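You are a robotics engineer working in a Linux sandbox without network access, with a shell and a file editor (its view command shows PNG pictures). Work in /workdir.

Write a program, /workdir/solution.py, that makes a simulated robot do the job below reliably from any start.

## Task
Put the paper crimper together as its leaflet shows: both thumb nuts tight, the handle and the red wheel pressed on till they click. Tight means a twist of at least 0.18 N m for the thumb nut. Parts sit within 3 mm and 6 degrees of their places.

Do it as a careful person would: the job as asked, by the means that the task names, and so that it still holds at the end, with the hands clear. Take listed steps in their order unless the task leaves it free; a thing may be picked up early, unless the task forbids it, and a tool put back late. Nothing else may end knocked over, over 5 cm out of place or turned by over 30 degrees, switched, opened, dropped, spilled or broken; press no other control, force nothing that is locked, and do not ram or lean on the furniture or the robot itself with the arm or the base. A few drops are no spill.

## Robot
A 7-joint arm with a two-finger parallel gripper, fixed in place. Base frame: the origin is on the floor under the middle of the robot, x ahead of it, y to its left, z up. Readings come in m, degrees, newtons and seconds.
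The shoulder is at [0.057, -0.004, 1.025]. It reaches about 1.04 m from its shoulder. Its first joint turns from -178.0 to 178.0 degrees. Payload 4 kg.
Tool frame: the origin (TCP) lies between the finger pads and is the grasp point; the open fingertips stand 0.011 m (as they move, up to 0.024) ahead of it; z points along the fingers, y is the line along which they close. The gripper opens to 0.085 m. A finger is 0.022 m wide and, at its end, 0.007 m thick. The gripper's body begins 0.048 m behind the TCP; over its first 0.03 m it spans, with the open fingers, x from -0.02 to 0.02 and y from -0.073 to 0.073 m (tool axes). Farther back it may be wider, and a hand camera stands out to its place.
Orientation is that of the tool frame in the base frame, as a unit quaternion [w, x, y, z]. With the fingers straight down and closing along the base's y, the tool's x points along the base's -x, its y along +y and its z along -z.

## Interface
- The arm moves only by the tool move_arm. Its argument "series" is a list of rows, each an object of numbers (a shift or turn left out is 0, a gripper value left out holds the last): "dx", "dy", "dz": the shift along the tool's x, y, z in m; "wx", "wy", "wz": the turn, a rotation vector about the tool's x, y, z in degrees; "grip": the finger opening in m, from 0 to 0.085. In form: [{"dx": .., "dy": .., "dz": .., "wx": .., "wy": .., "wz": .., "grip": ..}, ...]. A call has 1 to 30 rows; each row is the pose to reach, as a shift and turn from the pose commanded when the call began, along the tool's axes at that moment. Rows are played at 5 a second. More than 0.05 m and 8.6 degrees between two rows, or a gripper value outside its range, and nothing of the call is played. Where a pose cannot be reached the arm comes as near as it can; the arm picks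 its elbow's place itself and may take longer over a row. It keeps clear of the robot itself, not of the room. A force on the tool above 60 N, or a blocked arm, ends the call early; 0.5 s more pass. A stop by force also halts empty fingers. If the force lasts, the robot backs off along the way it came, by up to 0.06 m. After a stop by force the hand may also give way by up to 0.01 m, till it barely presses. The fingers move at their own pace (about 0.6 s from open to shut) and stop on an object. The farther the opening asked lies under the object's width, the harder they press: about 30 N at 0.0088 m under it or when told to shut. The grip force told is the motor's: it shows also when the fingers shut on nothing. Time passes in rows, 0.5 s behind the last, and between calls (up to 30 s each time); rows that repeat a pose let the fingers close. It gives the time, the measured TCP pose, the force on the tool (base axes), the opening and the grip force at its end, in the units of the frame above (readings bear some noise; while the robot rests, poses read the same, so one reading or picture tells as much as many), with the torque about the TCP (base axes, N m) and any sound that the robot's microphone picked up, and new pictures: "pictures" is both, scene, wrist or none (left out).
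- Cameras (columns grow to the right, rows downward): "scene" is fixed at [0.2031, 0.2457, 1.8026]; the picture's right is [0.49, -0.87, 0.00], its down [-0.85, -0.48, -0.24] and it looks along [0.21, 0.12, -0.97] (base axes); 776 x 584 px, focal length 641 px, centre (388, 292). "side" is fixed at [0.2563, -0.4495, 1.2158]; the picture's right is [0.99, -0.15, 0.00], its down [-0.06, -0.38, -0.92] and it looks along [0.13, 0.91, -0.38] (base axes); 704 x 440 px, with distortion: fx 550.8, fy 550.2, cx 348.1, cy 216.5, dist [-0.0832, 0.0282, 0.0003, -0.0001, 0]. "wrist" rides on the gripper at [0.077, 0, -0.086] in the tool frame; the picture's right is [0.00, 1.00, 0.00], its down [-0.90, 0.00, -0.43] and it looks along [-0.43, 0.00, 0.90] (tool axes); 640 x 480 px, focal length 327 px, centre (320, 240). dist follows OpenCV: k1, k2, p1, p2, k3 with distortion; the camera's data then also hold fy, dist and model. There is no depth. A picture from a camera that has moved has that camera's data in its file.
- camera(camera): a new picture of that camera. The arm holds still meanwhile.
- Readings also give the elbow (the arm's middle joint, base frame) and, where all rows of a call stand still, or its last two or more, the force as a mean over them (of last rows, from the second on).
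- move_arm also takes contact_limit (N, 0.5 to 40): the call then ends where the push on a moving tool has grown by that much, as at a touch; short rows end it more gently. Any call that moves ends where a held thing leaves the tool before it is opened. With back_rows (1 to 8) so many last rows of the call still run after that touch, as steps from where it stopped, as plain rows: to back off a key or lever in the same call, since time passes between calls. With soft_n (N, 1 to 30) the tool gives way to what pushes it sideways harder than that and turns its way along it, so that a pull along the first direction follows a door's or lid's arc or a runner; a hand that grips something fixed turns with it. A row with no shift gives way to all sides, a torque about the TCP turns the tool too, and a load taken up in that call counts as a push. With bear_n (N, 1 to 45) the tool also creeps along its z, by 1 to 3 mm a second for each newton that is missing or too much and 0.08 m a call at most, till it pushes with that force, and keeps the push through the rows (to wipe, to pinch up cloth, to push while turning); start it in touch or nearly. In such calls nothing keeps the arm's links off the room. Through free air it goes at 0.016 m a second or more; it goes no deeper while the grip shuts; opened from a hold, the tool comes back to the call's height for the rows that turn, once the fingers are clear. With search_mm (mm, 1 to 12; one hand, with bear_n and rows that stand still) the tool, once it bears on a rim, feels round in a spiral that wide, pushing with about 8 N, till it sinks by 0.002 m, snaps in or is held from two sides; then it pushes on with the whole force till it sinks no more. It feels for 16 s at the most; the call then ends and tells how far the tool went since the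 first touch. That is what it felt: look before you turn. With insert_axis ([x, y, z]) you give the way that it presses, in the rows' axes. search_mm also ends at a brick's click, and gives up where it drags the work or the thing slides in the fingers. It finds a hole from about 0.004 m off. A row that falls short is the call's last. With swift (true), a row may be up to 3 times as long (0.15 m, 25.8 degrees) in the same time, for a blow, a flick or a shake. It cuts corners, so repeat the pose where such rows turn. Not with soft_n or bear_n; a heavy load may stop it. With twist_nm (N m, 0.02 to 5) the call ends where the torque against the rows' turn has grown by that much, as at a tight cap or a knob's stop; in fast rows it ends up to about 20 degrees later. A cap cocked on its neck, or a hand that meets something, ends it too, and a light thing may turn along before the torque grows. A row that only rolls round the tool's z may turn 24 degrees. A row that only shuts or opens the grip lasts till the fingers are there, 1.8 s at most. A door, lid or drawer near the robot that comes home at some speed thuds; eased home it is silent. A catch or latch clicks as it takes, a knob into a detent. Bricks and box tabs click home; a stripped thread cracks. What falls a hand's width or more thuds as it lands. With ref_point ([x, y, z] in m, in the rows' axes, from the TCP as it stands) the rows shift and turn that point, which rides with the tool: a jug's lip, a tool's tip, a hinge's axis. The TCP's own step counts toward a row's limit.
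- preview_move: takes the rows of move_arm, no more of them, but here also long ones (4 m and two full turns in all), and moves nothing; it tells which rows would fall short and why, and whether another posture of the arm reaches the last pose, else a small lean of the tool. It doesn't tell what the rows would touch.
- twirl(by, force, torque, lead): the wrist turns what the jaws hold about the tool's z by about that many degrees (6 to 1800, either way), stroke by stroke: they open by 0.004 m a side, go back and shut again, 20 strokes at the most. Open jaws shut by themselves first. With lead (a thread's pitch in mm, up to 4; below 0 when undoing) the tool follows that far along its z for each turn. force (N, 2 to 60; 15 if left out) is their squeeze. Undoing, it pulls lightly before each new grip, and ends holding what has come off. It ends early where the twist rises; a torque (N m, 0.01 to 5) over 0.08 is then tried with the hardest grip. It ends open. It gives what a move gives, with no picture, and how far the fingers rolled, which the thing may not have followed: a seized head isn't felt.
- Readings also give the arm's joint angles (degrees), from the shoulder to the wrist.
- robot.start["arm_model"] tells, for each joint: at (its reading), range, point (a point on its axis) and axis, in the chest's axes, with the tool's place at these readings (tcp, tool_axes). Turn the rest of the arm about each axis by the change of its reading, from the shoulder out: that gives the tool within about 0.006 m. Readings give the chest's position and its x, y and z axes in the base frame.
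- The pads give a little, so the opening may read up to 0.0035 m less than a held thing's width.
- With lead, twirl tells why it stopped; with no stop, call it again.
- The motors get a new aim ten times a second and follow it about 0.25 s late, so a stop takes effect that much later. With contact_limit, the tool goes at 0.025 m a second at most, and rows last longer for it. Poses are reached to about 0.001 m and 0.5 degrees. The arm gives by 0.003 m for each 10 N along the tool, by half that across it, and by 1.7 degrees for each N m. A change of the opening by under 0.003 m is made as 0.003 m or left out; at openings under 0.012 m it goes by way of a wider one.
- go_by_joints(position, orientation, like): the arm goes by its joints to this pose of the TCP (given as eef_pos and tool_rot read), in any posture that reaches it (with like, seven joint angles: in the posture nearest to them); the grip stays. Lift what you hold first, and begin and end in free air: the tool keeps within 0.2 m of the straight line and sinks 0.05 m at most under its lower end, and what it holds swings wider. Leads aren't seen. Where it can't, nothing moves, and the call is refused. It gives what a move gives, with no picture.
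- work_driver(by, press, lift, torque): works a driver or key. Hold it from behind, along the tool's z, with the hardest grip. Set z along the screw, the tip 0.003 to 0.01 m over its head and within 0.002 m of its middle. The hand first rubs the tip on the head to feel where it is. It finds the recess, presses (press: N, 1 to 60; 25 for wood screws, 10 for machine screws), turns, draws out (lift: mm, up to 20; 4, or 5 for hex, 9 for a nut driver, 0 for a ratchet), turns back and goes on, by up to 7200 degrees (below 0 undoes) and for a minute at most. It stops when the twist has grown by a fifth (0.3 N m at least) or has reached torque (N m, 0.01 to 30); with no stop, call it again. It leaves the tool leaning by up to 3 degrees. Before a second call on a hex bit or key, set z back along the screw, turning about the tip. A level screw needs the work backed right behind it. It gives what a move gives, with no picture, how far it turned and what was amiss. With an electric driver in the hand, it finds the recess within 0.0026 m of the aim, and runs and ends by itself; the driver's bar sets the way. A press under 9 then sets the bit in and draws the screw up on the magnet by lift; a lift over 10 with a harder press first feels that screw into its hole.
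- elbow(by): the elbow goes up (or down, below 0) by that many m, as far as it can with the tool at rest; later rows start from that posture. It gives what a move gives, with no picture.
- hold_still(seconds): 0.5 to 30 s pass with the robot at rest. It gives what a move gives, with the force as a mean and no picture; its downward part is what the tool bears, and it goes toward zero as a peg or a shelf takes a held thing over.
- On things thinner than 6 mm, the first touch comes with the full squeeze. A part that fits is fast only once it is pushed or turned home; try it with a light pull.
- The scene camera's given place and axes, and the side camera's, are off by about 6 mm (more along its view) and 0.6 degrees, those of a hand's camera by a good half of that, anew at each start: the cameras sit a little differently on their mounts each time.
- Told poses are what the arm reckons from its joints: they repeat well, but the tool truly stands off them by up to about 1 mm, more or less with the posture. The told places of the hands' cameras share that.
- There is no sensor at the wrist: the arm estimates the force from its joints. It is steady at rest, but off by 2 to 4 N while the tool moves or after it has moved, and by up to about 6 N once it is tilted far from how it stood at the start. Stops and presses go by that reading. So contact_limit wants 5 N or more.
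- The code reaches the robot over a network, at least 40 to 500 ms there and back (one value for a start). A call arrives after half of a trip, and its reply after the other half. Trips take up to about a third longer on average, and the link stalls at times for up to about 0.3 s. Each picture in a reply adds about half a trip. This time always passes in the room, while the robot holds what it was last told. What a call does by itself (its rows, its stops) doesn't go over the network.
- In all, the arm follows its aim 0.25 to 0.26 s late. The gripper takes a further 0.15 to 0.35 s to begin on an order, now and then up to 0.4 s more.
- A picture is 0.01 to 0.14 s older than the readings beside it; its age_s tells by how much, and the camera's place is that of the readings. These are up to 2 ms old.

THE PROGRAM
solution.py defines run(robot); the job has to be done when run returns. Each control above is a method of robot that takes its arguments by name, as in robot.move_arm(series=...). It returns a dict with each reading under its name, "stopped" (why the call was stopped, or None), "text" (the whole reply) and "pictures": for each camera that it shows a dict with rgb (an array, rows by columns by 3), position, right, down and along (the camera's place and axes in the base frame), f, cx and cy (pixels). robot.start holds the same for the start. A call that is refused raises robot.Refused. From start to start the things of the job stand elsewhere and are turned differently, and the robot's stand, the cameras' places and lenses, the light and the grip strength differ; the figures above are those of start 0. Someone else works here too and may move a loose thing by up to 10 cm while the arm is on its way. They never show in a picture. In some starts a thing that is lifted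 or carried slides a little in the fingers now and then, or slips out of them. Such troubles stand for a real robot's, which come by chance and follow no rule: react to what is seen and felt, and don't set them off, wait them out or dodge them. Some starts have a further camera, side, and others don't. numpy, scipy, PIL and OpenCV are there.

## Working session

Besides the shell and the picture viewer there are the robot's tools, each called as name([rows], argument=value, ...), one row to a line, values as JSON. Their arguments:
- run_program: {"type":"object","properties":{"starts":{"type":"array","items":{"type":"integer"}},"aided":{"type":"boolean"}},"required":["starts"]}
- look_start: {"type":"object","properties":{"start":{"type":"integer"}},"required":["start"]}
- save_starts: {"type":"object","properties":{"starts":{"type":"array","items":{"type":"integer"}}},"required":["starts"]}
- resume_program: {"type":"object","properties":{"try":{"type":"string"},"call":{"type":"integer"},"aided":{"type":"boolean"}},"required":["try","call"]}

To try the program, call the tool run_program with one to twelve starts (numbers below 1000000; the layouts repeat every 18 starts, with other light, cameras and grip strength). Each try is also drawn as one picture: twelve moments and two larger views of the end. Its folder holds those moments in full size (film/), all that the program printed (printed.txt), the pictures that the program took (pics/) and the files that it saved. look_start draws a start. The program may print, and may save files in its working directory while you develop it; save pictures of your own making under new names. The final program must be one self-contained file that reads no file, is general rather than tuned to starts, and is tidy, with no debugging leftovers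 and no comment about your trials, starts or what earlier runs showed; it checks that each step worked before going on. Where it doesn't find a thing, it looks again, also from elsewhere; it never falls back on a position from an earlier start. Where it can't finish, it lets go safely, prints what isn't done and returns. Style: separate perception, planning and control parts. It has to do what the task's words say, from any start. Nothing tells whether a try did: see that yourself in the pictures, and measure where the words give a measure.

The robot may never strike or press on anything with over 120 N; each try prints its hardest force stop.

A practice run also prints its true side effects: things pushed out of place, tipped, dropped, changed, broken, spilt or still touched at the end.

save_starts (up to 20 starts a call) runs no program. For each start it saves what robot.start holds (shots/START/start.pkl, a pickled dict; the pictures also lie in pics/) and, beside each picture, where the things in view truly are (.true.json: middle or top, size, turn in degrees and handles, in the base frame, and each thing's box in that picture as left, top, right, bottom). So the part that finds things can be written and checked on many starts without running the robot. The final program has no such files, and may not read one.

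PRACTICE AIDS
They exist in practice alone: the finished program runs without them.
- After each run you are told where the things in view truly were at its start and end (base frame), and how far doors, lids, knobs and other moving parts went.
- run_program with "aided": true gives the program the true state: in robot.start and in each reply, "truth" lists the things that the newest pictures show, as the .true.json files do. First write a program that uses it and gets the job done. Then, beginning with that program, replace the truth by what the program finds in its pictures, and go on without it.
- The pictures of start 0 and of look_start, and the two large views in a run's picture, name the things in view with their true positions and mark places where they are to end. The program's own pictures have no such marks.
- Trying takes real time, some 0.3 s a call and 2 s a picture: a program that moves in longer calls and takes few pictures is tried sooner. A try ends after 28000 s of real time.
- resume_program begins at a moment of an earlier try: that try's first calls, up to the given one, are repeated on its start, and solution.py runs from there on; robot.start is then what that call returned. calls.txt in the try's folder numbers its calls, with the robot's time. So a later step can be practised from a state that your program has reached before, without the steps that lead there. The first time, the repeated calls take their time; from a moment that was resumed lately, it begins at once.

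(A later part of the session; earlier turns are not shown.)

```bash
cd /workdir && cat p/3_perception.py
```

```text
# ======================================================================================================================
# Perception
# ======================================================================================================================

class View:
    """A picture with its camera. For the wrist camera it also knows the tool's pose and the fingers' gap."""

    def __init__(self, picture, mount=None, gap=None):
        rgb = picture["rgb"]
        self.f, self.middle = picture["f"], np.array([picture["cx"], picture["cy"]]) - 0.5
        if picture.get("dist") is not None:
            lens = np.array([[self.f, 0, self.middle[0]], [0, picture.get("fy", self.f), self.middle[1]], [0, 0, 1]])
            pinhole = lens.copy()
            pinhole[1, 1] = self.f
            rgb = cv2.undistort(rgb, lens, np.array(picture["dist"], float), None, pinhole)
        self.image = cv2.GaussianBlur(rgb.astype(np.float32), (0, 0), 0.6)
        self.size = np.array(rgb.shape[1::-1])
        axes = np.array([picture["right"], picture["down"], picture["along"]]).T
        self.camera = Pose(picture["position"], Rotation.from_matrix(axes).as_matrix())
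        self.tool, self.hand, self.layers = None, [], {}
        if mount is not None:
            self.tool = self.camera @ CAMERA_MOUNT.inv()
            self.camera = self.tool @ mount
            self.hand = [(shape, self.tool) for shape in hand_shapes(round(gap / MM))[:2]]

    def project(self, points):
        q = self.camera.inv() @ points
        return q[..., :2] / np.maximum(q[..., 2:], 1e-3) * self.f + self.middle

    def frames(self, points, border=6):
        """Which of the points fall inside the picture."""
        pixels = self.project(points)
        ahead = (points - self.camera.p) @ self.camera.R[:, 2] > 0.04
        return ahead & (pixels > border).all(-1) & (pixels < self.size - border).all(-1)

    def sees(self, points, others=()):
        """Which of the points are in the picture and hidden neither by the hand nor by the other things."""
        seen = self.frames(points)
        for shape, pose in self.hand + [(thing.kind.shape, thing.pose) for thing in others]:
            if seen.any() and self.may_hide(shape, pose, points):
                local = pose.inv()
                seen[seen] = ~shape.hides(local @ self.camera.p, local @ points[seen])
        return seen

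    def may_hide(self, shape, pose, points):
        sight, to_shape = unit(points - self.camera.p), pose @ shape.centre - self.camera.p
        return np.linalg.norm(np.cross(sight, to_shape), axis=1).min() < shape.radius

    def pixel_size(self, point):
        return float((point - self.camera.p) @ self.camera.R[:, 2]) / self.f

    def layer(self, name):
        """A map of how much each pixel has a colour (0 to 1), or the picture's structure tensor."""
        if not self.layers:
            self.layers = colour_layers(self.image)
            gx, gy = (cv2.Sobel(self.image, cv2.CV_32F, *order, scale=1 / 8) for order in ((1, 0), (0, 1)))
            self.layers["tensor"] = np.dstack([(gx * gx).sum(2), 2 * (gx * gy).sum(2), (gy * gy).sum(2)])
            self.layers["clear"] = np.ones(self.image.shape[:2], np.float32)
            for shape, pose in self.hand:
                self.layers["clear"] *= 1 - cv2.dilate(self.silhouette(shape, pose), np.ones((7, 7)))
        return self.layers[name]

    def silhouette(self, shape, pose):
        mask = np.zeros(self.image.shape[:2], np.uint8)
        for solid in shape.solids:
            pixels = np.clip(self.project(pose @ solid.corners), -4000, 4000)
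            cv2.fillConvexPoly(mask, cv2.convexHull(np.round(pixels * 16).astype(np.int32)), 1, shift=4)
        return mask


def sample(layer, pixels):
    pixels = np.atleast_3d(pixels.astype(np.float32)) if pixels.ndim == 3 else pixels[None].astype(np.float32)
    return cv2.remap(layer, pixels, None, cv2.INTER_LINEAR)


def colour_layers(image):
    """Rates each pixel for each of the kit's colours, by chroma and by brightness against the bench and trays."""
    r, g, b = np.moveaxis(np.log(image + 8), 2, 0)
    redness, blueness, bright = r - g, b - g, image.max(2)
    blue = ramp(blueness, 0.1, 0.17) * ramp(-redness, -0.05, 0.03)
    plain = (1 - ramp(np.abs(blueness), 0.12, 0.2)) * (1 - ramp(np.abs(redness), 0.16, 0.24))
    ground = (bright > 80) & (bright < 235) & (redness < -0.02) & ((plain > 0.5) | (blue > 0.5))
    light = bright / (np.median(bright[ground]) if ground.sum() > 500 else 160)
    grain = np.sqrt(np.maximum(cv2.blur(light * light, (5, 5)) - cv2.blur(light, (5, 5)) ** 2, 0))
    grey = plain * ramp(light, 0.35, 0.5)
    glare = np.maximum(ramp(light, 1.15, 1.35), ramp(image[..., 1], 205, 230)) * (1 - blue)
    layers = {"blue": blue * ramp(light, 0.25, 0.35),
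              "teal": ramp(-redness, 0.15, 0.26) * ramp(-blueness, -0.15, -0.08) * ramp(blueness, -0.4, -0.3),
              "gold": np.maximum(ramp(-blueness, 0.15, 0.4) * ramp(-redness, -0.7, -0.5), 0.7 * glare),
              "red": ramp(redness, 0.3, 0.55) * ramp(blueness, -0.4, -0.25),
              "black": ramp(-light, -0.9, -0.4) * ramp(-blueness, -0.3, -0.2) * ramp(blueness, -0.4, -0.25)
              * (1 - ramp(np.abs(redness), 0.2, 0.3)),
              "white": grey * (0.5 + 0.5 * ramp(light, 1.08, 1.22)),
              "steel": plain * (0.5 + 0.5 * ramp(grain, 0.04, 0.1))}
    return {name: layer.astype(np.float32) for name, layer in layers.items()}


class Outline:
    """The edge points of a shape at a pose that a view shows, with their pixels and outward normals there."""

    def __init__(self, shape, pose, view, others=()):
        eye = pose.inv() @ view.camera.p
        points, tangents, outward, silhouette = shape.outline(eye)
        self.facing = len(points)
        seen = view.frames(pose @ points) if shape is OPEN_PADS.shape else view.sees(pose @ points, others)
        points, tangents, outward = points[seen], tangents[seen], outward[seen]
        beyond = eye + (points + 1.2 * MM * outward - eye) * 3
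        self.outer = silhouette[seen] & ~shape.hides(eye, beyond)
        self.points = pose @ points
        self.pixels = view.project(self.points)
        along = unit(view.project(pose @ (points + 1e-4 * tangents)) - self.pixels)
        normals = along[:, ::-1] * (1, -1)
        outwards = view.project(pose @ (points + 1e-4 * outward)) - self.pixels
        self.normals = normals * np.where((normals * outwards).sum(1) < 0, -1, 1)[:, None]

    def __len__(self):
        return len(self.points)

    @property
    def scant(self):
        return len(self) < max(20, 0.15 * self.facing) or self.outer.sum() < 8

    def weights(self):
        """Weights that sum to one and favour the rarer directions, so that a long thing's ends count too."""
        bins = (np.arctan2(self.normals[:, 1], self.normals[:, 0]) % np.pi * 12 / np.pi).astype(int) % 12
        crowd = ndimage.convolve1d(np.bincount(bins, minlength=12), [1, 2, 3, 2, 1], mode="wrap")
        weights = (1 + self.outer) / (crowd[bins] + 0.1 * crowd.max()) ** 0.8
        return weights / weights.sum()

    def match(self, view, reach):
        """For each point, how many pixels outward the picture's edge lies, and how far it is to be trusted."""
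        steps = np.arange(-reach - 1, reach + 1.01, 0.5)
        ray = self.pixels[:, None] + steps[:, None] * self.normals[:, None]
        along = (self.normals[:, ::-1] * (1, -1))[:, None]
        profile = sum(sample(view.image, ray + k * along) for k in (-1.2, 0, 1.2)) / 3
        slope, steps = np.linalg.norm(profile[:, 2:] - profile[:, :-2], axis=2), steps[1:-1]
        inner = slope[:, 1:-1]
        merit = inner * (inner >= slope[:, :-2]) * (inner > slope[:, 2:]) * np.exp(-0.8 * (steps[1:-1] / reach) ** 2)
        rows, best = np.arange(len(self)), merit.argmax(1) + 1
        before, peak, after = (slope[rows, best + k] for k in (-1, 0, 1))
        offsets = steps[best] + np.clip(0.25 * (before - after) / np.minimum(before - 2 * peak + after, -1e-6), -1, 1)
        return offsets, ramp(peak, 3, 13) * (merit.max(1) > 0)

    def support(self, view):
        """For each point, how well the picture bears it out, from 0 to 1."""
        offsets, trust = self.match(view, 2)
        slack = max(1, 0.5 * MM / view.pixel_size(self.points.mean(0)))
        return np.sqrt(trust) * ramp(-np.abs(offsets), -1.6 * slack, -0.7 * slack)

    def jacobian(self, view, origin):
        """How far each point moves outward, in pixels, for a nudge of the shape about an origin."""
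        q = view.camera.inv() @ self.points
        slopes = np.c_[self.normals, -(self.normals * q[:, :2]).sum(1) / q[:, 2]] * (view.f / q[:, 2:])
        slopes = slopes @ view.camera.R.T
        return np.c_[slopes, np.cross(self.points - origin, slopes)]


def stiffness(shift_mm, turn_degrees, axes=LEVEL, pivot=(0, 0, 0)):
    """The weight of a belief about a pose that is good to so many mm and degrees along the given axes, at a pivot
    that lies so far from the pose's origin."""
    weight = np.zeros((6, 6))
    weight[:3, :3] = axes @ np.diag((np.array(shift_mm, float) * MM) ** -2) @ axes.T
    weight[3:, 3:] = axes @ np.diag(np.radians(turn_degrees) ** -2) @ axes.T
    lever = np.eye(6)
    lever[:3, 3:] = np.cross(np.eye(3), pivot).T
    return lever.T @ weight @ lever


def robust_step(groups, weight, offset, reach):
    """The step that best meets groups of edge equations (jacobian, offsets, trust) and a belief that it is -offset."""
    step = np.zeros(len(offset))
    for _ in range(6):
        normal, pull = weight.copy(), -weight @ offset
        for jacobian, offsets, trust in groups:
            w = trust / (1 + ((offsets - jacobian @ step) / max(0.6, reach / 4)) ** 2) ** 2
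            w *= 4 * min(1, 100 / len(w))
            normal += (jacobian * w[:, None]).T @ jacobian
            pull += (jacobian * w[:, None]).T @ offsets
        step = np.linalg.solve(normal, pull)
    return step


def fit(shape, start, views, belief, others=(), reaches=(4, 3, 2, 2), prior=None):
    """Moves a shape from a pose till its edges lie on those in the views. belief ties it to the prior pose.
    The silhouette may lie a fraction of a pixel too far out or in, all round."""
    pose, prior, weight = start, prior or start, block_diag(belief, 0.4 ** -2)
    for reach in reaches:
        outlines = [(Outline(shape, pose, view, others), view) for view in views]
        groups = [(np.c_[o.jacobian(view, pose.p), o.outer], *o.match(view, reach)) for o, view in outlines if len(o) > 10]
        pose = pose.nudged(robust_step(groups, weight, np.r_[pose.offset_from(prior), 0], reach)[:6])
    return pose


def rate(kind, pose, view, others=()):
    """How well a view bears out a thing at a pose, from 0 to 1: by its edges and by its colour."""
    outline = Outline(kind.shape, pose, view, others)
    if outline.scant:
        return 0.0
    inset = max(1.5, 1.5 * MM / view.pixel_size(pose.p))
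    pixels, normals = outline.pixels[outline.outer], outline.normals[outline.outer]
    inside = np.maximum(*(sample(view.layer(kind.colour), pixels - k * inset * normals) for k in (1, 2))).mean()
    return float(outline.weights() @ outline.support(view) * ramp(inside, 0.05, 0.5))


def rate_all(kind, pose, views, others):
    return float(np.mean([rate(kind, pose, view, others) for view in views]))


def evidence(kind, pose, views, others):
    """How many more of a thing's edge points the views bear out than chance would."""
    outlines = [(Outline(kind.shape, pose, view, others), view) for view in views]
    return sum((outline.support(view) - 0.35).sum() for outline, view in outlines if not outline.scant)


def right_way_round(kind, pose, views, others):
    """The pose or its lookalike, whichever the views show more of; in doubt, the one that is the right way up."""
    poses = [pose] if kind.lookalike is None else [pose, pose @ kind.lookalike]
    return max(poses, key=lambda p: evidence(kind, p, views, others) + 4 * p.R[2, 2] * (kind.axis is None))


def best_shift(kind, pose, view, shifts, others=()):
    """Of the shifts of a thing from a pose, the one that suits the view best: its score and the shifted pose."""
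    outline = Outline(kind.shape, pose, view, others)
    if outline.scant:
        return -1.0, pose
    some = slice(None, None, 1 + len(outline) // 200)
    normals, outer, weights = outline.normals[some], outline.outer[some], outline.weights()[some]
    pixels = view.project(outline.points[some] + shifts[:, None])
    squares = np.c_[normals[:, 0] ** 2, normals.prod(1), normals[:, 1] ** 2]
    slope = np.sqrt(np.maximum((sample(view.layer("tensor"), pixels) * squares).sum(2), 0))
    score = np.average(slope / (slope + 6), axis=1, weights=weights)
    if outer.any():
        colour, inset = view.layer(kind.colour), max(2, 1.5 * MM / view.pixel_size(pose.p))
        inside, outside = (sample(colour, pixels[:, outer] + k * inset * normals[outer]) for k in (-1, 1))
        score += 0.7 * np.average(inside - outside, axis=1, weights=weights[outer])
    return float(score.max()), pose.shifted(shifts[score.argmax()])


def grid(a, b, step):
    """Shifts on a square grid that reaches as far as two vectors do, to either side."""
    along, across = (np.arange(-n, n + 1)[:, None] * step * unit(v) for v in (a, b) for n in [int(np.linalg.norm(v) / step)])
    return (along[:, None] + across).reshape(-1, 3)


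def plan_view(view, layer, height, middle, radius, cell):
    """A layer as it would look from straight above if all lay at one height, and which of its cells are seen."""
    steps = np.arange(-int(radius / cell), int(radius / cell) + 1) * cell
    points = np.dstack([*np.meshgrid(middle[0] + steps, middle[1] + steps), np.full((len(steps),) * 2, height)])
    pixels = np.clip(view.project(points), -10, 4000)
    return points, sample(view.layer(layer), pixels), sample(view.layer("clear"), pixels) * view.frames(points, 1)


@lru_cache(maxsize=None)
def footprints(kind, rest_index, cell):
    """For each yaw, a resting thing's footprint and a band round it, as masks that sum to one."""
    half = int((kind.shape.radius + 12 * MM) / cell) + 2
    band = np.ones((2 * int(max(3 * MM, 0.07 * kind.shape.radius) / cell + 1) + 1,) * 2, np.uint8)
    prints, rest = [], kind.rests[rest_index]
    for yaw in kind.yaws(rest, 6 if kind.long else 15):
        pose = kind.resting(rest, yaw, np.zeros(3), 0)
        inside = np.zeros((2 * half + 1,) * 2, np.uint8)
        for solid in kind.shape.solids:
            corners = np.round(((pose @ solid.corners)[:, :2] / cell + half) * 16).astype(np.int32)
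            cv2.fillConvexPoly(inside, cv2.convexHull(corners), 1, shift=4)
        around = cv2.dilate(inside, band, iterations=2) - cv2.dilate(inside, band if band.size > 9 else None)
        prints.append((yaw, inside.astype(np.float32) / inside.sum(), around.astype(np.float32) / around.sum()))
    return prints


def likely_places(kind, rest_index, view, middle, radius, floor, count):
< truncated lines 272-378 >
...ed = [(score + again, pose) for score, start in sorted(tried, key=lambda t: -t[0])[:20]
                     for again, pose in [best_shift(kind, start, other, along, others)]]
            things = [fit_askew(kind, pose, views, others) for _, pose in sorted(tried, key=lambda t: -t[0])[:4]]
            best = max([best] + [thing for thing in things if thing.foot > floor - 2.5 * MM], key=lambda t: t.quality)
        if best.quality > 0.8:
            break
    return best


def overlap(a, b, margin=1.5 * MM):
    """Whether two things would fill the same space."""
    if np.linalg.norm(a.centre - b.centre) > a.kind.shape.radius + b.kind.shape.radius:
        return False
    small, large = sorted((a, b), key=lambda thing: thing.kind.shape.radius)
    points = (large.pose.inv() @ small.pose) @ small.kind.shape.skin(4 * MM)
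    return np.mean(large.kind.shape.distance(points) < margin) > 0.25


def find_frame(view, middle, radius):
    """The frame, known by its teal base and turned so that its red stripe is where the view shows it."""
    for frame in find(FRAME, view, middle, radius, lambda place: [BENCH], count=2, least=0.3):
        for flip in (LEVEL, turn(Z, 180)):
            pose = frame.pose @ Pose(R=flip)
            stripe = pose @ (np.array([(x, y, 12) for x in range(-24, 25, 6) for y in (-70, -66)]) * MM)
            if sample(view.layer("red"), view.project(stripe)).mean() > 0.35:
                return Thing(FRAME, pose, frame.quality)
    return None


def mount_by_pads(views):
    """The camera's place on the hand, by where views show the open pads."""
    fitted = []
    for view in views:
        axes = view.camera.R.T
        shifts = np.vstack([grid(0.012 * axes[0], 0.012 * axes[1], 0.6 * MM) + k * 3 * MM * axes[2] for k in range(-4, 5)])
        _, start = best_shift(OPEN_PADS, view.tool, view, shifts)
        pads = fit(OPEN_PADS.shape, start, [view], stiffness((5, 5, 5), (0.1, 0.1, 0.1)))
        fitted.append((rate(OPEN_PADS, pads, view), pads.inv() @ view.camera))
    return max(fitted, key=lambda f: f[0])[1]


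def calibrate(frame, mount, slack, views, others):
    """Fits the frame's pose and the camera's place on the hand together, to the frame's edges in views from
    several sides and to the open pads in them. Gives both, and how well the views bear them out."""
    belief = block_diag(stiffness((30, 30, 0.3), (0.1, 0.1, 10)), stiffness((5, 5, 5), (0.6, 0.6, 0.6)) / slack ** 2)
    frame_prior, mount_prior = Pose(np.r_[frame.p[:2], BENCH], turn(Z, frame.yaw)), mount
    for reach in (9, 7, 5, 4, 3, 3, 2, 2):
        groups = []
        for view in views:
            view.camera = view.tool @ mount
            for kind, pose in ((FRAME, frame), (OPEN_PADS, view.tool)):
                outline = Outline(kind.shape, pose, view, others)
                if not outline.scant:
                    jacobian = np.c_[outline.jacobian(view, frame.p) * (kind is FRAME),
                                     -outline.jacobian(view, view.camera.p) @ block_diag(view.tool.R, view.tool.R)]
                    groups.append((jacobian, *outline.match(view, reach if kind is FRAME else min(reach, 3))))
        step = robust_step(groups, belief, np.r_[frame.offset_from(frame_prior), mount.offset_from(mount_prior)], reach)
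        frame, mount = frame.nudged(step[:6]), mount.nudged(step[6:])
    return frame, mount, np.median([rate(FRAME, frame, view, others) for view in views])


def measure_frame(near, mount, views, seated):
    """The frame's pose, the camera's place on the hand and their quality, from views of the frame near a pose.
    A camera's place that has been measured before is kept."""
    mount, slack = (mount_by_pads(views), 1) if mount is CAMERA_MOUNT else (mount, 0.01)
    for view in views:
        view.camera = view.tool @ mount
    starts = [frame.pose for frame in (find_frame(view, near.p, 0.1) for view in views[:3]) if frame] + [near]
    fits = [calibrate(start, mount, slack, views, [Thing(seat.kind, start @ seat.pose) for seat in seated]) for start in starts]
    frame, mount, quality = max(fits, key=lambda fitted: fitted[2])
    for view in views:
        view.camera = view.tool @ mount
    return frame, mount, quality


class Load:
    """A part in the fingers, with its pose in the tool frame. The wrist camera follows how it slides from there."""

    def __init__(self, thing, grasp, width, view, others):
        self.kind, self.grasp, self.width = thing.kind, grasp, width
        pose, grip = view.tool.inv() @ thing.pose, grasp.grip
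        closing = pose.R @ grip.closing
        R = swing(closing, Y * np.sign(closing[1])) @ pose.R
        squared = Pose((pose @ grip.centre) * (1, 0, 1) - R @ grip.centre, R)
        self.pose, _ = self.measure(view, squared, (1, 0.15, 0.2), (0.3, 0.7, 0.3), others)
        self.image, self.quality = self.measure(view, self.pose, (2, 0.3, 2), (0.7, 3, 0.7), others)
        self.taken = self.image.inv() @ self.pose

    def measure(self, view, start, shift_mm, turn_degrees, others):
        """The pose, in the tool frame, that fits a view best near a start, and how well it does."""
        start = view.tool @ start
        belief = stiffness(shift_mm, turn_degrees, view.tool.R, start.R @ self.grasp.grip.centre)
        pose = fit(self.kind.shape, start, [view], belief, others, (6, 4, 3, 2, 2))
        return view.tool.inv() @ self.kind.nearest_twin(pose, start), rate(self.kind, pose, view, others)

    def slides(self, view, others):
        """The likeliest poses that it may have slid and swung to between the pads."""
        shifts = (grid(0.016 * X, 0.012 * Z, 0.7 * MM) + 0.004 * Z) @ view.tool.R.T
        pivot = Pose(self.image @ self.grasp.grip.centre)
        swung = [view.tool @ pivot @ Pose(R=turn(Y, angle)) @ pivot.inv() @ self.image for angle in range(-44, 45, 4)]
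        tried = sorted((best_shift(self.kind, pose, view, shifts, others) for pose in swung), key=lambda t: -t[0])
        return [view.tool.inv() @ pose for _, pose in tried[:4]]

    def track(self, view, others):
        """Follows it in a view, if another pose suits that clearly better; tells whether it was seen well."""
        still = rate(self.kind, view.tool @ self.image, view, others)
        starts = [self.image] + (self.slides(view, others) if still < 0.85 * self.quality else [])
        image, quality = max((self.measure(view, start, (2, 0.3, 2), (0.7, 4, 0.7), others) for start in starts),
                             key=lambda fitted: fitted[1] - 10 * self.kind.misfit(fitted[0], self.image))
        slid = quality > max(still + 0.15, 0.8 * self.quality)
        log("load", self.kind.name, (self.pose @ self.grasp.grip.centre - self.grasp.hand.inv() @ self.grasp.grip.centre) * 1e3, "SLID" if slid else "slide", (image @ self.grasp.grip.centre - self.image @ self.grasp.grip.centre) * 1e3, np.degrees(image.offset_from(self.image)[3:]), "q", np.array([self.quality, still, quality]))
        if slid:
            self.image, self.pose = image, image @ self.taken
        return slid or still > 0.5 * self.quality


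class Scene:
    """What is known to be where, and the tool poses at which parts have been gripped."""

    def __init__(self):
        self.frame, self.anchor, self.trays, self.loose, self.seated, self.gripped = None, None, [], [], [], []

    def mounted(self):
        return [Thing(seat.kind, self.frame.pose @ seat.pose) for seat in self.seated]

    def things(self, but=None):
        return [thing for thing in [self.frame] + self.trays + self.loose + self.mounted() if thing is not but]

    def leaflet(self):
        return Thing(LEAFLET, self.frame.pose @ LEAFLET_STAND)

    def to_mount(self, kind):
        return sum(seat.kind is kind and seat not in self.seated for seat in SEATS)

    def missing(self, kind):
        return self.to_mount(kind) > sum(thing.kind is kind for thing in self.loose)

    def floors(self, kind, place):
        """The heights that a thing of a kind may rest on at a place, the likeliest first."""
        if (np.abs(self.frame.pose.inv() @ place)[:2] < FRAME.shape.solids[0].half[:2]).all():
            return [BENCH + FRAME.shape.solids[0].corners[:, 2].max(), BENCH]
        for tray in self.trays:
            inset = (tray.kind.shape.solids[0].half - np.abs(tray.pose.inv() @ place))[:2].min()
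            if inset > -8 * MM:
                return [BENCH + TRAY_RIM] * (kind is BRIDGE) + [BENCH + TRAY_FLOOR] + [BENCH] * int(inset < 8 * MM)
        return [BENCH] + [BENCH + TRAY_FLOOR] * (len(self.trays) < len(TRAYS))

    def fits_in(self, thing):
        """Whether a thing has room beside the frame, what is mounted on it, and the leaflet."""
        return not any(overlap(thing, other, MM if other.kind is thing.kind else -MM)
                       for other in [self.frame, self.leaflet()] + self.mounted())

    def is_new(self, thing):
        return self.fits_in(thing) and not any(overlap(thing, other) for other in self.loose if other.kind is thing.kind)

    def search(self, kind, view, middle, radius, count, rests):
        fixed = [self.frame] + self.mounted()
        return list(filter(self.fits_in, find(kind, view, middle, radius, partial(self.floors, kind), fixed, count, rests)))

    def note(self, thing):
        """Enters a loose thing in place of those that it overlaps; of each kind only the best seen are kept."""
        kept = sorted([other for other in self.loose if not overlap(thing, other)] + [thing], key=lambda t: -t.quality)
        self.loose = []
        for other in kept:
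            if self.missing(other.kind):
                self.loose.append(other)

    def restock(self, views, spots):
        """Finds the trays and the loose parts anew, in a view of each tray. The trays face as the frame does."""
        pairs = [[tray for kind, view, spot in zip(kinds, views, spots)
                  for tray in find(kind, view, spot, 0.14, lambda place: [BENCH], [self.frame], least=0.35)]
                 for kinds in itertools.permutations(TRAYS)]
        self.trays = [Thing(tray.kind, tray.kind.nearest_twin(tray.pose, self.frame.pose), tray.quality)
                      for tray in max(pairs, key=lambda trays: sum(tray.quality for tray in trays))]
        self.loose = []
        for (view, spot), kind in itertools.product(zip(views, spots), filter(self.to_mount, PARTS)):
            for thing in self.search(kind, view, spot, 0.25, self.to_mount(kind), range(kind.usual)):
                if all(thing.quality > other.quality for other in self.loose if overlap(thing, other)):
                    self.note(thing)

    def confirm(self, thing, view):
        """A loose thing as a close view shows it, or None when it isn't there."""
        kind = thing.kind
        self.loose.remove(thing)
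        found = list(filter(self.is_new, self.search(kind, view, thing.centre, 0.03, 2, range(len(kind.rests)))))
        seen = min(found, key=lambda t: np.linalg.norm(t.centre - thing.centre) - 0.05 * t.quality, default=None)
        if thing.views:
            askew = fit_askew(kind, thing.pose, thing.views + [view], self.things())
            flat = rate_all(kind, seen.pose, askew.views, self.things()) if seen else 0
            if rate(kind, askew.pose, view, self.things()) > 0.4 and askew.quality > flat + 0.05:
                seen = askew
        if seen:
            self.loose.append(seen)
        return seen

    def strays(self, kind, views, middle):
        """The patches of a kind's colour round a place that no known part accounts for."""
        alike = [thing for thing in self.loose + self.mounted() if thing.kind.colour == kind.colour]
        return [(place, yaw) for place, yaw in patches(kind, views, middle, 0.18)
                if (self.leaflet().pose.inv() @ place)[1] < 0.03
                and all(thing.kind.shape.distance(thing.pose.inv() @ place[None])[0] > 5 * MM for thing in alike)]

    def identify(self, kind, views, place, yaw):
        """Enters the thing of a kind that two close views show at a place: as lying flat, unless they clearly
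        show it askew."""
        others, best = self.things(), Thing(kind, Pose(), 0.0)
        for view, rest in itertools.product(views, range(len(kind.rests))):
            for thing in filter(self.is_new, self.search(kind, view, place, 0.03, 2, [rest])):
                pose = fit(kind.shape, thing.pose, views, LYING, others)
                best = max(best, Thing(kind, pose, rate_all(kind, pose, views, others)), key=lambda t: t.quality)
        log("flat", best.centre * 1e3, best.pose.yaw, best.pose.R[2], best.quality)
        if best.quality < 0.8:
            askew = find_askew(kind, views, place, yaw, min(self.floors(kind, place)), others)
            log("askew", askew.centre * 1e3, askew.pose.yaw, askew.pose.R[2], askew.quality)
            if askew.quality > best.quality + 0.08 and self.is_new(askew):
                best = askew
        if best.quality > 0.5:
            self.note(best)

    def place_frame(self, pose):
        self.anchor = Pose(np.r_[pose.p[:2], BENCH], turn(Z, pose.yaw))
        self.frame = Thing(FRAME, self.anchor)

    def track_frame(self, view, others=()):
        """Fits the frame anew to a close view; tells how well the view bears it out."""
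        others = self.mounted() + list(others)
        belief = stiffness((1, 1, 0.5), (0.1, 0.1, 0.25))
        pose = fit(FRAME.shape, self.frame.pose, [view], belief, others, (5, 3, 2, 2), self.anchor)
        self.frame = Thing(FRAME, pose, rate(FRAME, pose, view, others))
        return self.frame.quality

    def at_seat(self, seat, views):
        """The part that views show at a seat or on its way into it."""
        kind, frame, others = seat.kind, self.frame.pose, self.things()
        shifts = -np.arange(0, seat.travel + 2 * MM, 0.7 * MM)[:, None] * (frame.R @ seat.way)
        starts = [frame @ seat.pose] + [best_shift(kind, frame @ seat.pose @ Pose(R=R), view, shifts, others)[1]
                                        for view in views for R in [LEVEL] + [turn(Z, 180)] * (kind is FLUTED)]
        belief = stiffness((0.7, 0.7, 2), (1.5, 1.5, 1.5), frame.R @ swing(Z, -seat.way))
        poses = [fit(kind.shape, start, views, belief, others) for start in starts]
        things = [Thing(kind, pose, rate_all(kind, pose, views, others), views) for pose in poses]
        return max(things, key=lambda thing: thing.quality + 0.1 * (thing is things[0]))

    def misfit(self, seat, thing):
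        return seat.kind.misfit(thing.pose, self.frame.pose @ seat.pose)

    def in_guide(self, seat, thing):
        """Whether a part stands on its way into its seat, where the frame already guides it."""
        place, way = self.frame.pose @ seat.pose, self.frame.pose.R @ seat.way
        back = np.clip((place @ seat.kind.shape.centre - thing.centre) @ way, 0, seat.travel - 2 * MM)
        return seat.kind.misfit(thing.pose, place.shifted(-back * way)) < 4 * MM
```

```bash
cd /workdir && sed -n 268,382p p/3_perception.py
```

```text
    return prints


def likely_places(kind, rest_index, view, middle, radius, floor, count):
    """Places (with a yaw and a score) where a patch of the kind's colour has about its footprint."""
    cell = max(1.5 * MM, kind.shape.radius / 35)
    lying = Thing(kind, kind.resting(kind.rests[rest_index], 0, middle, floor))
    height = floor + min(lying.centre[2] - floor, 0.012 if kind is FRAME else 0.02)
    points, colour, seen = plan_view(view, kind.colour, height, middle, radius + kind.shape.radius, cell)
    best, best_yaw = np.zeros_like(colour), np.zeros_like(colour)
    for yaw, inside, around in footprints(kind, rest_index, cell):
        share, within, band_share, outside = (cv2.filter2D(layer, -1, mask, borderType=cv2.BORDER_CONSTANT)
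                                              for mask in (inside, around) for layer in (seen, colour * seen))
        score = (within / np.maximum(share, 0.7) - outside / np.maximum(band_share, 0.5))
        best_yaw[score > best] = yaw
        best = np.maximum(best, score)
    best[np.linalg.norm(points[..., :2] - middle[:2], axis=2) > radius] = 0
    places = []
    while len(places) < count and best.max() > 0.17:
        at = np.unravel_index(best.argmax(), best.shape)
        places.append((points[at], float(best_yaw[at]), float(best[at])))
        best[np.linalg.norm(points - points[at], axis=2) < min(0.7 * kind.shape.radius, 0.035)] = 0
    return places


LYING = stiffness((20, 20, 0.4), (0.15, 0.15, 20))


def settle(kind, rest, place, yaw, floor, view, others):
    """Searches and fits a resting thing near a place. Gives its merit and the thing, or None."""
    pixel = view.pixel_size(place)
    yaws, reach = kind.yaws(rest, 10), max(7 * MM, 5 * pixel, 0.12 * kind.shape.radius)
    if kind.long:
        turns = (0, 90, 180, 270) if kind.shape.radius > 0.12 else (0, 180)
        yaws = [yaw + k + t for k in (-4, -2, 0, 2, 4) for t in turns if t <= yaws[-1]]
    shifts = grid(X * max(reach, 0.024 * (kind.axis is X)), Y * reach, max(1.3 * pixel, 0.8 * MM))
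    tried = [best_shift(kind, kind.resting(rest, y, place, floor), view, shifts @ turn(Z, y).T, others) for y in yaws]
    tried.sort(key=lambda t: -t[0])
    rivals = [tried[0]] + [t for t in tried if t[1].distance(tried[0][1])[1] > 45][:1]
    fitted = []
    for score, start in rivals:
        if score > 0.25:
            pose = right_way_round(kind, fit(kind.shape, start, [view], LYING, others, (4, 3, 2)), [view], others)
            thing = Thing(kind, pose, rate(kind, pose, view, others))
            fitted.append((thing.quality + best_shift(kind, pose, view, np.zeros((1, 3)), others)[0], thing))
    return max(fitted, key=lambda f: f[0], default=(0, None))


def find(kind, view, middle, radius, floors, others=(), count=1, rests=(0,), least=0.45):
    """The things of a kind that a view shows round a place, lying in one of its rests (by number), best first.
    floors(place) gives the heights that a thing may lie on there."""
    found = []
    for index in rests:
        for place, yaw, _ in likely_places(kind, index, view, middle, radius, floors(middle)[0], count + 2):
            for floor in floors(place):
                merit, thing = settle(kind, kind.rests[index], place, yaw, floor, view, others)
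                if thing and thing.quality > least:
                    found.append((merit - 0.1 * (index >= kind.usual), thing))
    kept = []
    for _, thing in sorted(found, key=lambda f: -f[0]):
        if not any(overlap(thing, other) for other in kept):
            kept.append(thing)
    return kept[:count]


def patches(kind, views, middle, radius):
    """Patches of a kind's colour and size that two views show at any height: places and yaws, best first."""
    cell, found = max(1.5 * MM, kind.shape.radius / 35), []
    for view, floor in itertools.product(views, (BENCH, BENCH + 0.06)):
        for place, yaw, _ in likely_places(kind, 0, view, middle, radius, floor, 5):
            _, inside, around = next(print_ for print_ in footprints(kind, 0, cell) if print_[0] == yaw)
            ray = (place - view.camera.p) / (place[2] - view.camera.p[2])
            places = place + (np.arange(BENCH + 0.007, BENCH + 0.135, 0.003)[:, None] - place[2]) * ray
            scores = np.min([colour_share(kind, other, places, inside, cell) - colour_share(kind, other, places, around, cell)
                             for other in views], axis=0)
            found.append((scores.max(), places[scores.argmax()], yaw))
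    kept = []
    for score, place, yaw in sorted(found, key=lambda f: -f[0]):
        if score > 0.12 and all(np.linalg.norm(place - other) > 0.02 for other, _ in kept):
            kept.append((place, yaw))
    return kept


def colour_share(kind, view, places, mask, cell):
    """How much of a mask, laid level round each of the places, has the kind's colour in a view."""
    cells = (np.argwhere(mask > 0)[:, ::-1] - len(mask) // 2) * cell
    pixels = view.project(places[:, None] + np.c_[cells, np.zeros(len(cells))])
    return sample(view.layer(kind.colour), np.clip(pixels, -10, 4000)).mean(1)


ASKEW = stiffness((20, 20, 20), (15, 15, 15))
TILTS = [[LEVEL]] + [[turn(out, angle) for out, _ in ring(X, Y, count)] for angle, count in ((14, 6), (28, 8), (42, 10))]


def fit_askew(kind, start, views, others):
    """Fits a thing that may lie any way to several views."""
    pose = right_way_round(kind, fit(kind.shape, start, views, ASKEW, others, (6, 5, 4, 3, 2, 2)), views, others)
    return Thing(kind, pose, rate_all(kind, pose, views, others), views)


def find_askew(kind, views, place, yaw, floor, others):
    """The thing of a kind that two close views show at a place above a floor, however it lies there."""
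    yaws = [yaw + k + t for k in (-10, -5, 0, 5, 10) for t in (0, 180)[:3 - len(kind.flips)]] if kind.long else None
    shifts = grid(X * max(0.011, 0.25 * kind.shape.radius), Y * 0.011, 1.1 * MM) @ turn(Z, yaw).T
    best = Thing(kind, Pose(), 0.0)
    for tilts in TILTS:
        attitudes = [tilt @ turn(Z, y) @ rest for tilt in tilts for rest in kind.rests for y in yaws or kind.yaws(rest, 12)]
        for view, other in (views, views[::-1]):
            tried = [best_shift(kind, Pose(place - R @ kind.shape.centre, R), view, shifts, others) for R in attitudes]
            along = np.arange(-0.025, 0.025, MM)[:, None] * unit(place - view.camera.p)
            tried = [(score + again, pose) for score, start in sorted(tried, key=lambda t: -t[0])[:20]
                     for again, pose in [best_shift(kind, start, other, along, others)]]
            things = [fit_askew(kind, pose, views, others) for _, pose in sorted(tried, key=lambda t: -t[0])[:4]]
            best = max([best] + [thing for thing in things if thing.foot > floor - 2.5 * MM], key=lambda t: t.quality)
        if best.quality > 0.8:
```

```bash
cd /workdir && cat p/4_planning.py p/5_control.py
```

```text
# ======================================================================================================================
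# Planning
# ======================================================================================================================

SHOULDER = np.array([0.06, 0, 1.025])
UPPER_ARM, FOREARM, WRIST_TO_TCP = 0.4208, 0.3144, 0.3095
REACH = 0.727
REGRIP_COST = 2.5
FINGERS_DOWN = turn(Y, 180)


def joint_angles(tool):
    """The joints' angles for a tool pose, with the elbow upright."""
    wrist = tool.p - WRIST_TO_TCP * tool.R[:, 2] - SHOULDER
    span = min(np.linalg.norm(wrist), REACH)
    base = np.arctan2(wrist[1], wrist[0])
    elbow = np.arccos(np.clip((span ** 2 - UPPER_ARM ** 2 - FOREARM ** 2) / (2 * UPPER_ARM * FOREARM), -1, 1))
    shoulder = (np.arctan2(np.hypot(*wrist[:2]), wrist[2])
                - np.arctan2(FOREARM * np.sin(elbow), UPPER_ARM + FOREARM * np.cos(elbow)))
    cb, sb, cp, sp = np.cos(base), np.sin(base), np.cos(shoulder + elbow), np.sin(shoulder + elbow)
    rest = np.array([[cb * cp, sb * cp, -sp], [-sb, cb, 0], [cb * sp, sb * sp, cp]]) @ tool.R
    return np.degrees([base, shoulder, 0, elbow, -np.arctan2(rest[1, 2], rest[0, 2]),
                       np.arccos(np.clip(rest[2, 2], -1, 1)), -np.arctan2(-rest[2, 1], rest[2, 0])])


def attitude(q):
    """The tool's rotation at these joint angles."""
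    return turn(Z, q[0]) @ turn(Y, q[1] + q[3]) @ turn(Z, -q[4]) @ turn(Y, q[5]) @ turn(Z, 180 - q[6])


def stretch(tool):
    return np.linalg.norm(tool.p - WRIST_TO_TCP * tool.R[:, 2] - SHOULDER)


def lean(tool):
    return np.degrees(np.arccos(np.clip(-tool.R[2, 2], -1, 1)))


def strain(tool):
    """How awkward a pose is for the arm: 0 when it is easy, infinite when it is beyond it."""
    if lean(tool) > 67 or stretch(tool) > REACH:
        return np.inf
    q = np.abs(joint_angles(tool))
    if q[3] > 141 or not 12 < q[5] < 111 or q[4] > 120 or q[6] > 166:
        return np.inf
    return (2 * ramp(stretch(tool), 0.69, REACH) + ramp(q[3], 122, 141) + 2 * ramp(-q[5], -28, -10) + ramp(q[5], 100, 111)
            + 3 * ramp(q[4], 70, 120) + 1.5 * ramp(q[6], 125, 166) + 0.2 * q[6] / 180)


def within_reach(tool):
    """The pose, drawn in toward the shoulder as far as the arm's length asks."""
    wrist = tool.p - WRIST_TO_TCP * tool.R[:, 2] - SHOULDER
    excess = np.hypot(*wrist[:2]) - np.sqrt(max((REACH + 2 * MM) ** 2 - wrist[2] ** 2, 0.01))
    return tool.shifted(-max(excess, 0) * unit(wrist * (1, 1, 0)))


class Obstacles:
    """The things that the hand has to keep clear of, as points on their surfaces."""
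    CELL = 0.005

    def __init__(self, scene, but=None):
        things = scene.things(but) + [scene.leaflet()] if scene.frame else []
        spacings = [(12 if thing.kind is LEAFLET else 5 if thing.kind in TRAYS else 3) * MM for thing in things]
        self.clouds = [SHOULDER[None]] + [t.pose @ t.kind.shape.skin(spacing) for t, spacing in zip(things, spacings)]
        self.middles = np.array([(cloud.min(0) + cloud.max(0)) / 2 for cloud in self.clouds])
        self.radii = np.array([np.linalg.norm(np.ptp(cloud, axis=0)) / 2 for cloud in self.clouds])

    def plus(self, thing):
        """These obstacles and one more."""
        more = copy.copy(self)
        more.clouds = self.clouds + [thing.pose @ thing.kind.shape.skin(3 * MM)]
        more.middles, more.radii = np.vstack([self.middles, thing.centre]), np.r_[self.radii, thing.kind.shape.radius]
        return more

    def clearance(self, shape, pose, enough):
        """How far a shape at a pose stays from the obstacles and the bench; no more than enough is told."""
        corners = pose @ shape.corners
        low, high = corners.min(0) - enough, corners.max(0) + enough
        gaps = np.linalg.norm(self.middles - np.clip(self.middles, low, high), axis=1)
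        least = min(enough, corners[:, 2].min() - BENCH)
        for index in np.flatnonzero(gaps < self.radii):
            cloud = self.clouds[index]
            near = cloud[((cloud > low) & (cloud < high)).all(1)]
            if len(near):
                least = min(least, shape.distance(pose.inv() @ near).min())
        return least

    def crowding(self, tool, gap):
        """How cramped the hand is at a pose: 0 with room to spare, infinite when it might touch."""
        cost = 0
        for shape, (least, enough) in zip(hand_shapes(round(gap / MM)), ((1.2, 3), (2.5, 6), (6, 15))):
            room = self.clearance(shape, tool, enough * MM) / MM
            if room < least:
                return np.inf
            cost += ramp(-room, -enough, -least)
        return cost

    def heights(self, margin):
        """A map of the highest point within a margin of each cell, over 2.4 m round the robot."""
        points = np.vstack(self.clouds)
        tops = np.full((480, 480), BENCH, np.float32)
        np.maximum.at(tops, self.cells(points), points[:, 2])
        return cv2.dilate(tops, np.ones((2 * int(margin / self.CELL) + 1,) * 2, np.uint8))

    def cells(self, points):
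        return tuple(np.clip(np.round(points[:, :2] / self.CELL).astype(int) + 240, 0, 479).T)


def route(start, roll, goal, obstacles, gap, load=None):
    """Waypoints from one pose to another, over the obstacles, with the wrist turning as its joints allow. roll is
    the last joint's angle at the start, and load the held thing, in the tool frame."""
    points = np.vstack([shape.skin(0.012) for shape in hand_shapes(round(gap / MM))]
                       + ([load.pose @ load.kind.shape.skin(0.008)] if load else []))
    tops, steps = obstacles.heights(0.02), np.linspace(0, 1, 31)
    first, last = joint_angles(start), joint_angles(goal)
    first[6] += 360 * round((roll - first[6]) / 360)
    poses = [Pose(start.p + t * (goal.p - start.p), attitude(first + t * (last - first))) for t in steps]
    poses[0], poses[-1] = start, goal
    lift = np.zeros(len(steps))
    for _ in range(2):
        lifted = [within_reach(pose.shifted(up * Z)) @ points for pose, up in zip(poses, lift)]
        lift = roof(np.maximum(lift + [(tops[obstacles.cells(p)] - p[:, 2]).max() + 0.018 for p in lifted], 0))
    return [start] + [within_reach(pose.shifted(up * Z)) for pose, up in zip(poses, lift)] + [goal]


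def roof(values):
    """The lowest line over the values that has no dip."""
    top, at = values.copy(), np.arange(len(values))
    for i, j in itertools.combinations(at, 2):
        top[i:j + 1] = np.maximum(top[i:j + 1], np.interp(at[i:j + 1], (i, j), (values[i], values[j])))
    return top


def viewpoint(target, distance, roll, obstacles, heading=None):
    """An easy tool pose from which the wrist camera has a target clear of the fingers, along a heading if given."""
    options = []
    for yaw in range(0, 360, 15) if heading is None else heading + np.arange(-45, 46, 15):
        for tilt in (0, -15, 15, -30, 30):
            R = turn(Z, yaw) @ turn(Y, -tilt) @ FINGERS_DOWN
            pose = Pose(target - R @ (CAMERA_MOUNT @ (distance * (Z - 0.17 * Y))), R)
            detour = abs(joint_angles(pose)[6] - roll) / 120 if heading is None else abs(yaw - heading) / 20
            options.append((strain(pose) + abs(tilt) / 15 + detour, pose))
    for cost, pose in sorted(options, key=lambda option: option[0]):
        if cost < np.inf and obstacles.crowding(pose.shifted(-0.02 * Z), FULL_OPENING) < 1:
            return pose
    return None


class Grasp:
    """How a part is moved: by which grip, with the tool where in the part's own frame, from which pose to which
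    (each as the twin that suits the hand), and with what opening the fingers come up to it. A direct grasp takes it
    to its seat; a guided one takes up a part that is already on its way in."""

    def __init__(self, grip, hand, source, target, back, gap, cost):
        self.grip, self.hand, self.source, self.target = grip, hand, source, target
        self.back, self.gap, self.cost, self.direct, self.guided = back, gap, cost, True, False


def hand_poses(kind):
    """Every way to hold a part: the grip, the tool's pose in the part's frame, and a cost."""
    for grip in kind.grips:
        across = np.roll(grip.closing, 1)
        rolled_alike = kind.axis is not None and abs(kind.axis @ grip.closing) > 0.5
        for side, angle in itertools.product(SIDES, [0] if rolled_alike else range(0, 360, 15)):
            y, z = side * grip.closing, turn(grip.closing, angle) @ across
            for rank, bite in enumerate(grip.bites):
                hand = Pose(grip.centre + (bite - fingertip(grip.width)) * z, np.c_[np.cross(y, z), y, z])
                yield grip, hand, grip.cost + 0.5 * rank


class Station:
    """One end of a move: a part's pose there, what is round it, where the hand comes from, and the tool poses
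    that have been tried before."""

    def __init__(self, thing, obstacles, back, upright=False, tried=()):
        self.kind, self.back, self.upright = thing.kind, back, upright
        self.tried = [tool for tool in tried if np.linalg.norm(tool.p - thing.centre) < 0.06]
        self.obstacles = obstacles.plus(thing)
        self.twins = [thing.kind.turned(thing.pose, thing.pose.R @ twin) for twin in thing.kind.twins()]
        self.ups = np.array([twin.R[2] for twin in self.twins])
        self.steady = thing.kind.axis is None or abs(thing.pose.R[2] @ thing.kind.axis) > 0.9

    def options(self, hand):
        """The twins that the arm can serve with the hand placed so on the part, with their costs, easiest first."""
        options = []
        for index in np.flatnonzero(self.ups @ hand.R[:, 2] < (-0.995 if self.upright else -0.2)):
            tool = self.twins[index] @ hand
            repeats = sum(np.less(tool.distance(other), (5 * MM, 10)).all() for other in self.tried)
            cost = strain(tool) + 1.2 * (lean(tool) / 30) ** 1.5 + 1.5 * repeats
            if cost < np.inf and strain(tool.shifted(self.back)) < np.inf:
                options.append((cost, self.twins[index]))
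        return sorted(options, key=lambda option: option[0])

    def best(self, options, hand, grip, plays):
        """The cheapest of the options that leaves the hand room: its cost, its twin, and the fingers' opening."""
        best = (np.inf, None, None)
        for (cost, twin), (rank, play) in itertools.product(options, enumerate(plays)):
            tool, gap = twin @ hand, min(grip.width + 2 * play, FULL_OPENING)
            cost += 0.4 * rank
            for back, opening in ((0, grip.width + 6 * MM), (0, gap), (0.3, gap), (0.6, gap), (1, gap)):
                if cost < best[0]:
                    cost += self.obstacles.crowding(tool.shifted(back * self.back), opening) * (0.5 if back == 0 else 0.1)
            if cost < best[0]:
                best = (cost, twin, gap)
        return best


def plan_grasp(source, target):
    """The best grasp that takes a part from one station to another, or None."""
    candidates = []
    for grip, hand, cost in hand_poses(source.kind):
        picks = source.options(hand)
        places = picks and target.options(hand)
        if places:
            candidates.append((cost + picks[0][0] + places[0][0], cost, grip, hand, picks, places))
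    best = None
    for least, cost, grip, hand, picks, places in sorted(candidates, key=lambda candidate: candidate[0]):
        if best and least >= best.cost:
            break
        pick_cost, pick, gap = source.best(picks, hand, grip, (9 * MM, 5 * MM))
        if pick_cost < np.inf:
            place_cost, place, _ = target.best(places, hand, grip, (4 * MM,))
            if cost + pick_cost + place_cost < (best.cost if best else np.inf):
                best = Grasp(grip, hand, pick, place, source.back, gap, cost + pick_cost + place_cost)
    return best


def loose_station(scene, thing):
    obstacles = Obstacles(scene, but=thing)
    top = obstacles.heights(0.01)[obstacles.cells(thing.pose @ thing.kind.shape.skin(0.008))].max()
    return Station(thing, obstacles, max(0.04, top + 0.015 - thing.foot) * Z, tried=scene.gripped)


def seat_station(scene, seat, leaving, short):
    frame = scene.frame.pose
    part = Thing(seat.kind, frame @ seat.pose.shifted(-short * seat.way))
    back = -(seat.travel + 0.015) * frame.R @ seat.way
    return Station(part, Obstacles(scene, but=leaving), back, upright=seat.kind is NUT)


def spare_stations(scene, thing):
    """The ways to lay a part down for a new grip, at a clear and handy spot of the fittings tray or the bench."""
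    kind, obstacles = thing.kind, Obstacles(scene, but=thing)
    spots = [(tray.pose @ shift, BENCH + TRAY_FLOOR) for tray in scene.trays if tray.kind is TRAYS[0]
             for shift in grid(0.1 * X, 0.1 * Y, 0.025)]
    spots += [(scene.frame.pose @ (x, -0.125, 0), BENCH) for x in (-0.05, 0, 0.05)]
    tops = obstacles.heights(kind.shape.radius + 0.01), obstacles.heights(kind.shape.radius + 0.04)

    def drawback(spot):
        near, far = (top[obstacles.cells(spot[0][None])][0] - spot[1] > 3 * MM for top in tops)
        return 1.0 * near + 0.06 * far + 0.1 * (spot[1] == BENCH) + abs(np.hypot(*spot[0][:2]) - 0.55)

    place, floor = min(spots, key=drawback)
    return [Station(Thing(kind, kind.resting(rest, yaw, place, floor)), obstacles, 0.04 * Z)
            for rest in kind.rests for yaw in kind.yaws(rest, 45)]


def plan_push(scene, thing, seat):
    """The grasp that takes a part which stands in its guide all the way home, or None."""
    station = seat_station(scene, seat, thing, 0)
    grasp = plan_grasp(station, station)
    if grasp:
        grasp.source, grasp.target, grasp.guided = seat.kind.nearest_twin(thing.pose, grasp.source), grasp.source, True
    return grasp


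def plan_move(scene, thing, seat, regrips):
    """The first grasp of the best way to bring a part to its seat: directly, or by way of one or two new grips."""
    best = scene.in_guide(seat, thing) and plan_push(scene, thing, seat)
    if best:
        return best
    source, goal = loose_station(scene, thing), seat_station(scene, seat, thing, seat.short)
    best = plan_grasp(source, goal)
    if not regrips or best and best.cost < 2 * REGRIP_COST:
        return best
    stops, ahead = spare_stations(scene, thing), [(0, goal)]
    for usable in ([stop for stop in stops if stop.steady], stops):
        legs = [(plan_grasp(stop, station), cost, stop) for stop in usable for cost, station in ahead]
        ahead = sorted(((cost + leg.cost + REGRIP_COST, stop) for leg, cost, stop in legs if leg), key=lambda a: a[0])
        for cost, stop in ahead:
            first = plan_grasp(source, stop) if not best or cost < best.cost else None
            if first and (not best or cost + first.cost < best.cost):
                best, first.cost, first.direct = first, cost + first.cost, False
        if best and best.cost < 4.6 * REGRIP_COST:
            break
        ahead = [(0, goal)] + ahead[:5]
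    return best


def hover_pose(grasp, kind):
    """The pose over a grasp from which the wrist camera has the whole part in its picture."""
    for height in grasp.back[2] + 0.03 * np.arange(1, 5):
        tool = within_reach((grasp.source @ grasp.hand).shifted(height * Z))
        corners = ((tool @ CAMERA_MOUNT).inv() @ grasp.source) @ kind.shape.corners
        if (np.abs(corners[:, :2]) < corners[:, 2:] * (0.88, 0.63)).all():
            break
    return tool

# ======================================================================================================================
# Control
# ======================================================================================================================

ROWS_A_SECOND = 5


class Setback(Exception):
    """A step went wrong in a way that another attempt may mend."""


def paced(waypoints, stride):
    """Poses along the waypoints, one for each row, that start and end gently."""
    legs = [max(shift / stride, twist / 8) for shift, twist in map(Pose.distance, waypoints[1:], waypoints)]
    marks = np.r_[0, np.cumsum(legs)]
    count = int(np.ceil(marks[-1])) + 2
    speeds = np.minimum(3, np.minimum(np.arange(1, count + 1), np.arange(count, 0, -1)))
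    poses = []
    for mark in np.cumsum(speeds) / speeds.sum() * marks[-1]:
        leg = min(np.searchsorted(marks, mark, side="right"), len(legs)) - 1
        share = (mark - marks[leg]) / max(legs[leg], 1e-9)
        poses.append(waypoints[leg].nudged(share * waypoints[leg + 1].offset_from(waypoints[leg])))
    return poses


class Arm:
    """The arm, its fingers, its camera and the part that it holds."""

    def __init__(self, robot):
        self.robot, self.mount, self.load, self.clicked, self.bias = robot, CAMERA_MOUNT, None, False, np.zeros(3)
        self.read(robot.start)

    def read(self, reply):
        """Takes in a reply's readings. The told pose is refined by the camera's finer data."""
        w, x, y, z = reply["tool_rot"]
        self.reply, self.gap, self.force = reply, reply["opening"], np.array(reply["contact_force"])
        self.tool = Pose(reply["eef_pos"] + self.bias, Rotation.from_quat([x, y, z, w]).as_matrix())
        self.view, self.roll = None, reply["joint angles"][6]
        self.clicked |= any(sound in reply["text"] for sound in ("snap", "click"))
        if "wrist" in (reply.get("pictures") or {}):
            self.take(reply["pictures"]["wrist"])
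        return reply

    def take(self, picture):
        self.view = View(picture, self.mount, self.gap)
        self.tool, self.bias = self.view.tool, self.view.tool.p - self.reply["eef_pos"]

    def overhead(self):
        """The fixed camera's view."""
        return View(self.robot.camera(camera="scene")["pictures"]["scene"])

    def look(self):
        """The wrist camera's view from where the arm stands."""
        if self.view is None:
            self.take(self.robot.camera(camera="wrist")["pictures"]["wrist"])
        return self.view

    def holding(self):
        return self.load is not None and self.gap > self.load.width - 5 * MM

    def play(self, poses, gap=None, look=False, **options):
        """Plays poses as rows, in as many calls as it takes; tells what stopped the arm, if anything did."""
        origin = self.tool
        for first in range(0, len(poses), 30):
            rows = []
            for pose in poses[first:first + 30]:
                step = (origin.inv() @ pose).offset_from(Pose())
                rows.append(dict(zip(("dx", "dy", "dz", "wx", "wy", "wz"), np.r_[step[:3], np.degrees(step[3:])].tolist())))
            if gap is not None:
                rows[0]["grip"] = float(np.clip(gap, 0, FULL_OPENING))
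            if look and first + 30 >= len(poses):
                options["pictures"] = "wrist"
            reply = self.read(self.robot.move_arm(series=rows, **options))
            if self.load and not self.holding():
                raise Setback(f"the {self.load.kind.name} left the fingers")
            if reply["stopped"] or "out of reach" in reply["text"]:
                return reply["stopped"] or "out of reach"
            origin = poses[first + len(rows) - 1]
        return None

    def follow(self, waypoints, gap=None, look=False, stride=0.044):
        """Moves through free air."""
        poses = paced([self.tool] + waypoints, stride)
        stop = self.play(poses + poses[-1:] * look, gap, look)
        if stop and self.tool.distance(waypoints[-1])[0] > 0.006:
            raise Setback(f"the arm stopped short ({stop})")

    def feel(self, legs, limit, look=False):
        """Moves straight to each leg's pose at its speed; tells whether the push on the tool grew by the limit."""
        poses = [self.tool]
        for goal, speed in legs:
            start, (shift, twist) = poses[-1], goal.distance(poses[-1])
            count = int(np.ceil(max(shift * ROWS_A_SECOND / speed, twist / 4, 1)))
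            poses += [start.nudged(goal.offset_from(start) * (k + 1) / count) for k in range(count)]
        return self.play(poses[1:], look=look, contact_limit=limit) is not None

    def grip(self, gap, look=False):
        self.play([self.tool] * 2, gap, look)

    def let_go(self, back, look=False):
        """Opens the fingers a little and draws the hand back."""
        gap, self.load = (self.load.width + 8 * MM if self.holding() else None), None
        self.play([self.tool] * 2 + paced([self.tool, within_reach(self.tool.shifted(back))], 0.025), gap, look)

    def shove(self, by):
        self.play([self.tool.shifted(by * share) for share in (1 / 3, 2 / 3, 1)])

    def press(self, way, depth, force):
        """Pushes along a way, harder step by step, till a click, the depth or the force is reached; then eases off."""
        start, idle, aimed = self.tool.p, self.force, 0
        while not self.clicked and (idle - self.force) @ way < force and (self.tool.p - start) @ way < depth and aimed < 0.04:
            self.shove(3 * MM * way)
            aimed += 3 * MM
            log("press", aimed, (self.tool.p - start) * 1e3, self.force - idle, self.gap)
        self.shove(((self.tool.p - start) @ way - aimed) * way)

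    def grope(self, way):
        """Feels round in a spiral for the hole or pin that the held part has missed, and pushes it in."""
        self.play([self.tool] * 3, bear_n=10, search_mm=4, insert_axis=(way @ self.tool.R).tolist())
        log("grope", self.reply.get("the tool went since the first touch"), self.force)

    def twirl(self, degrees, torque):
        """Screws the nut between the fingers on, or off; tells whether the torque was reached."""
        lead = np.sign(degrees) * THREAD_PITCH_MM
        stop = self.read(self.robot.twirl(by=degrees, lead=float(lead), torque=torque))["stopped"]
        log("twirl", self.tool.p * 1e3, self.gap, self.reply.get("fingers rolled"), self.force)
        if stop and "nothing" in stop:
            raise Setback("the nut isn't between the fingers")
        return bool(stop) and "torque asked" in stop
```

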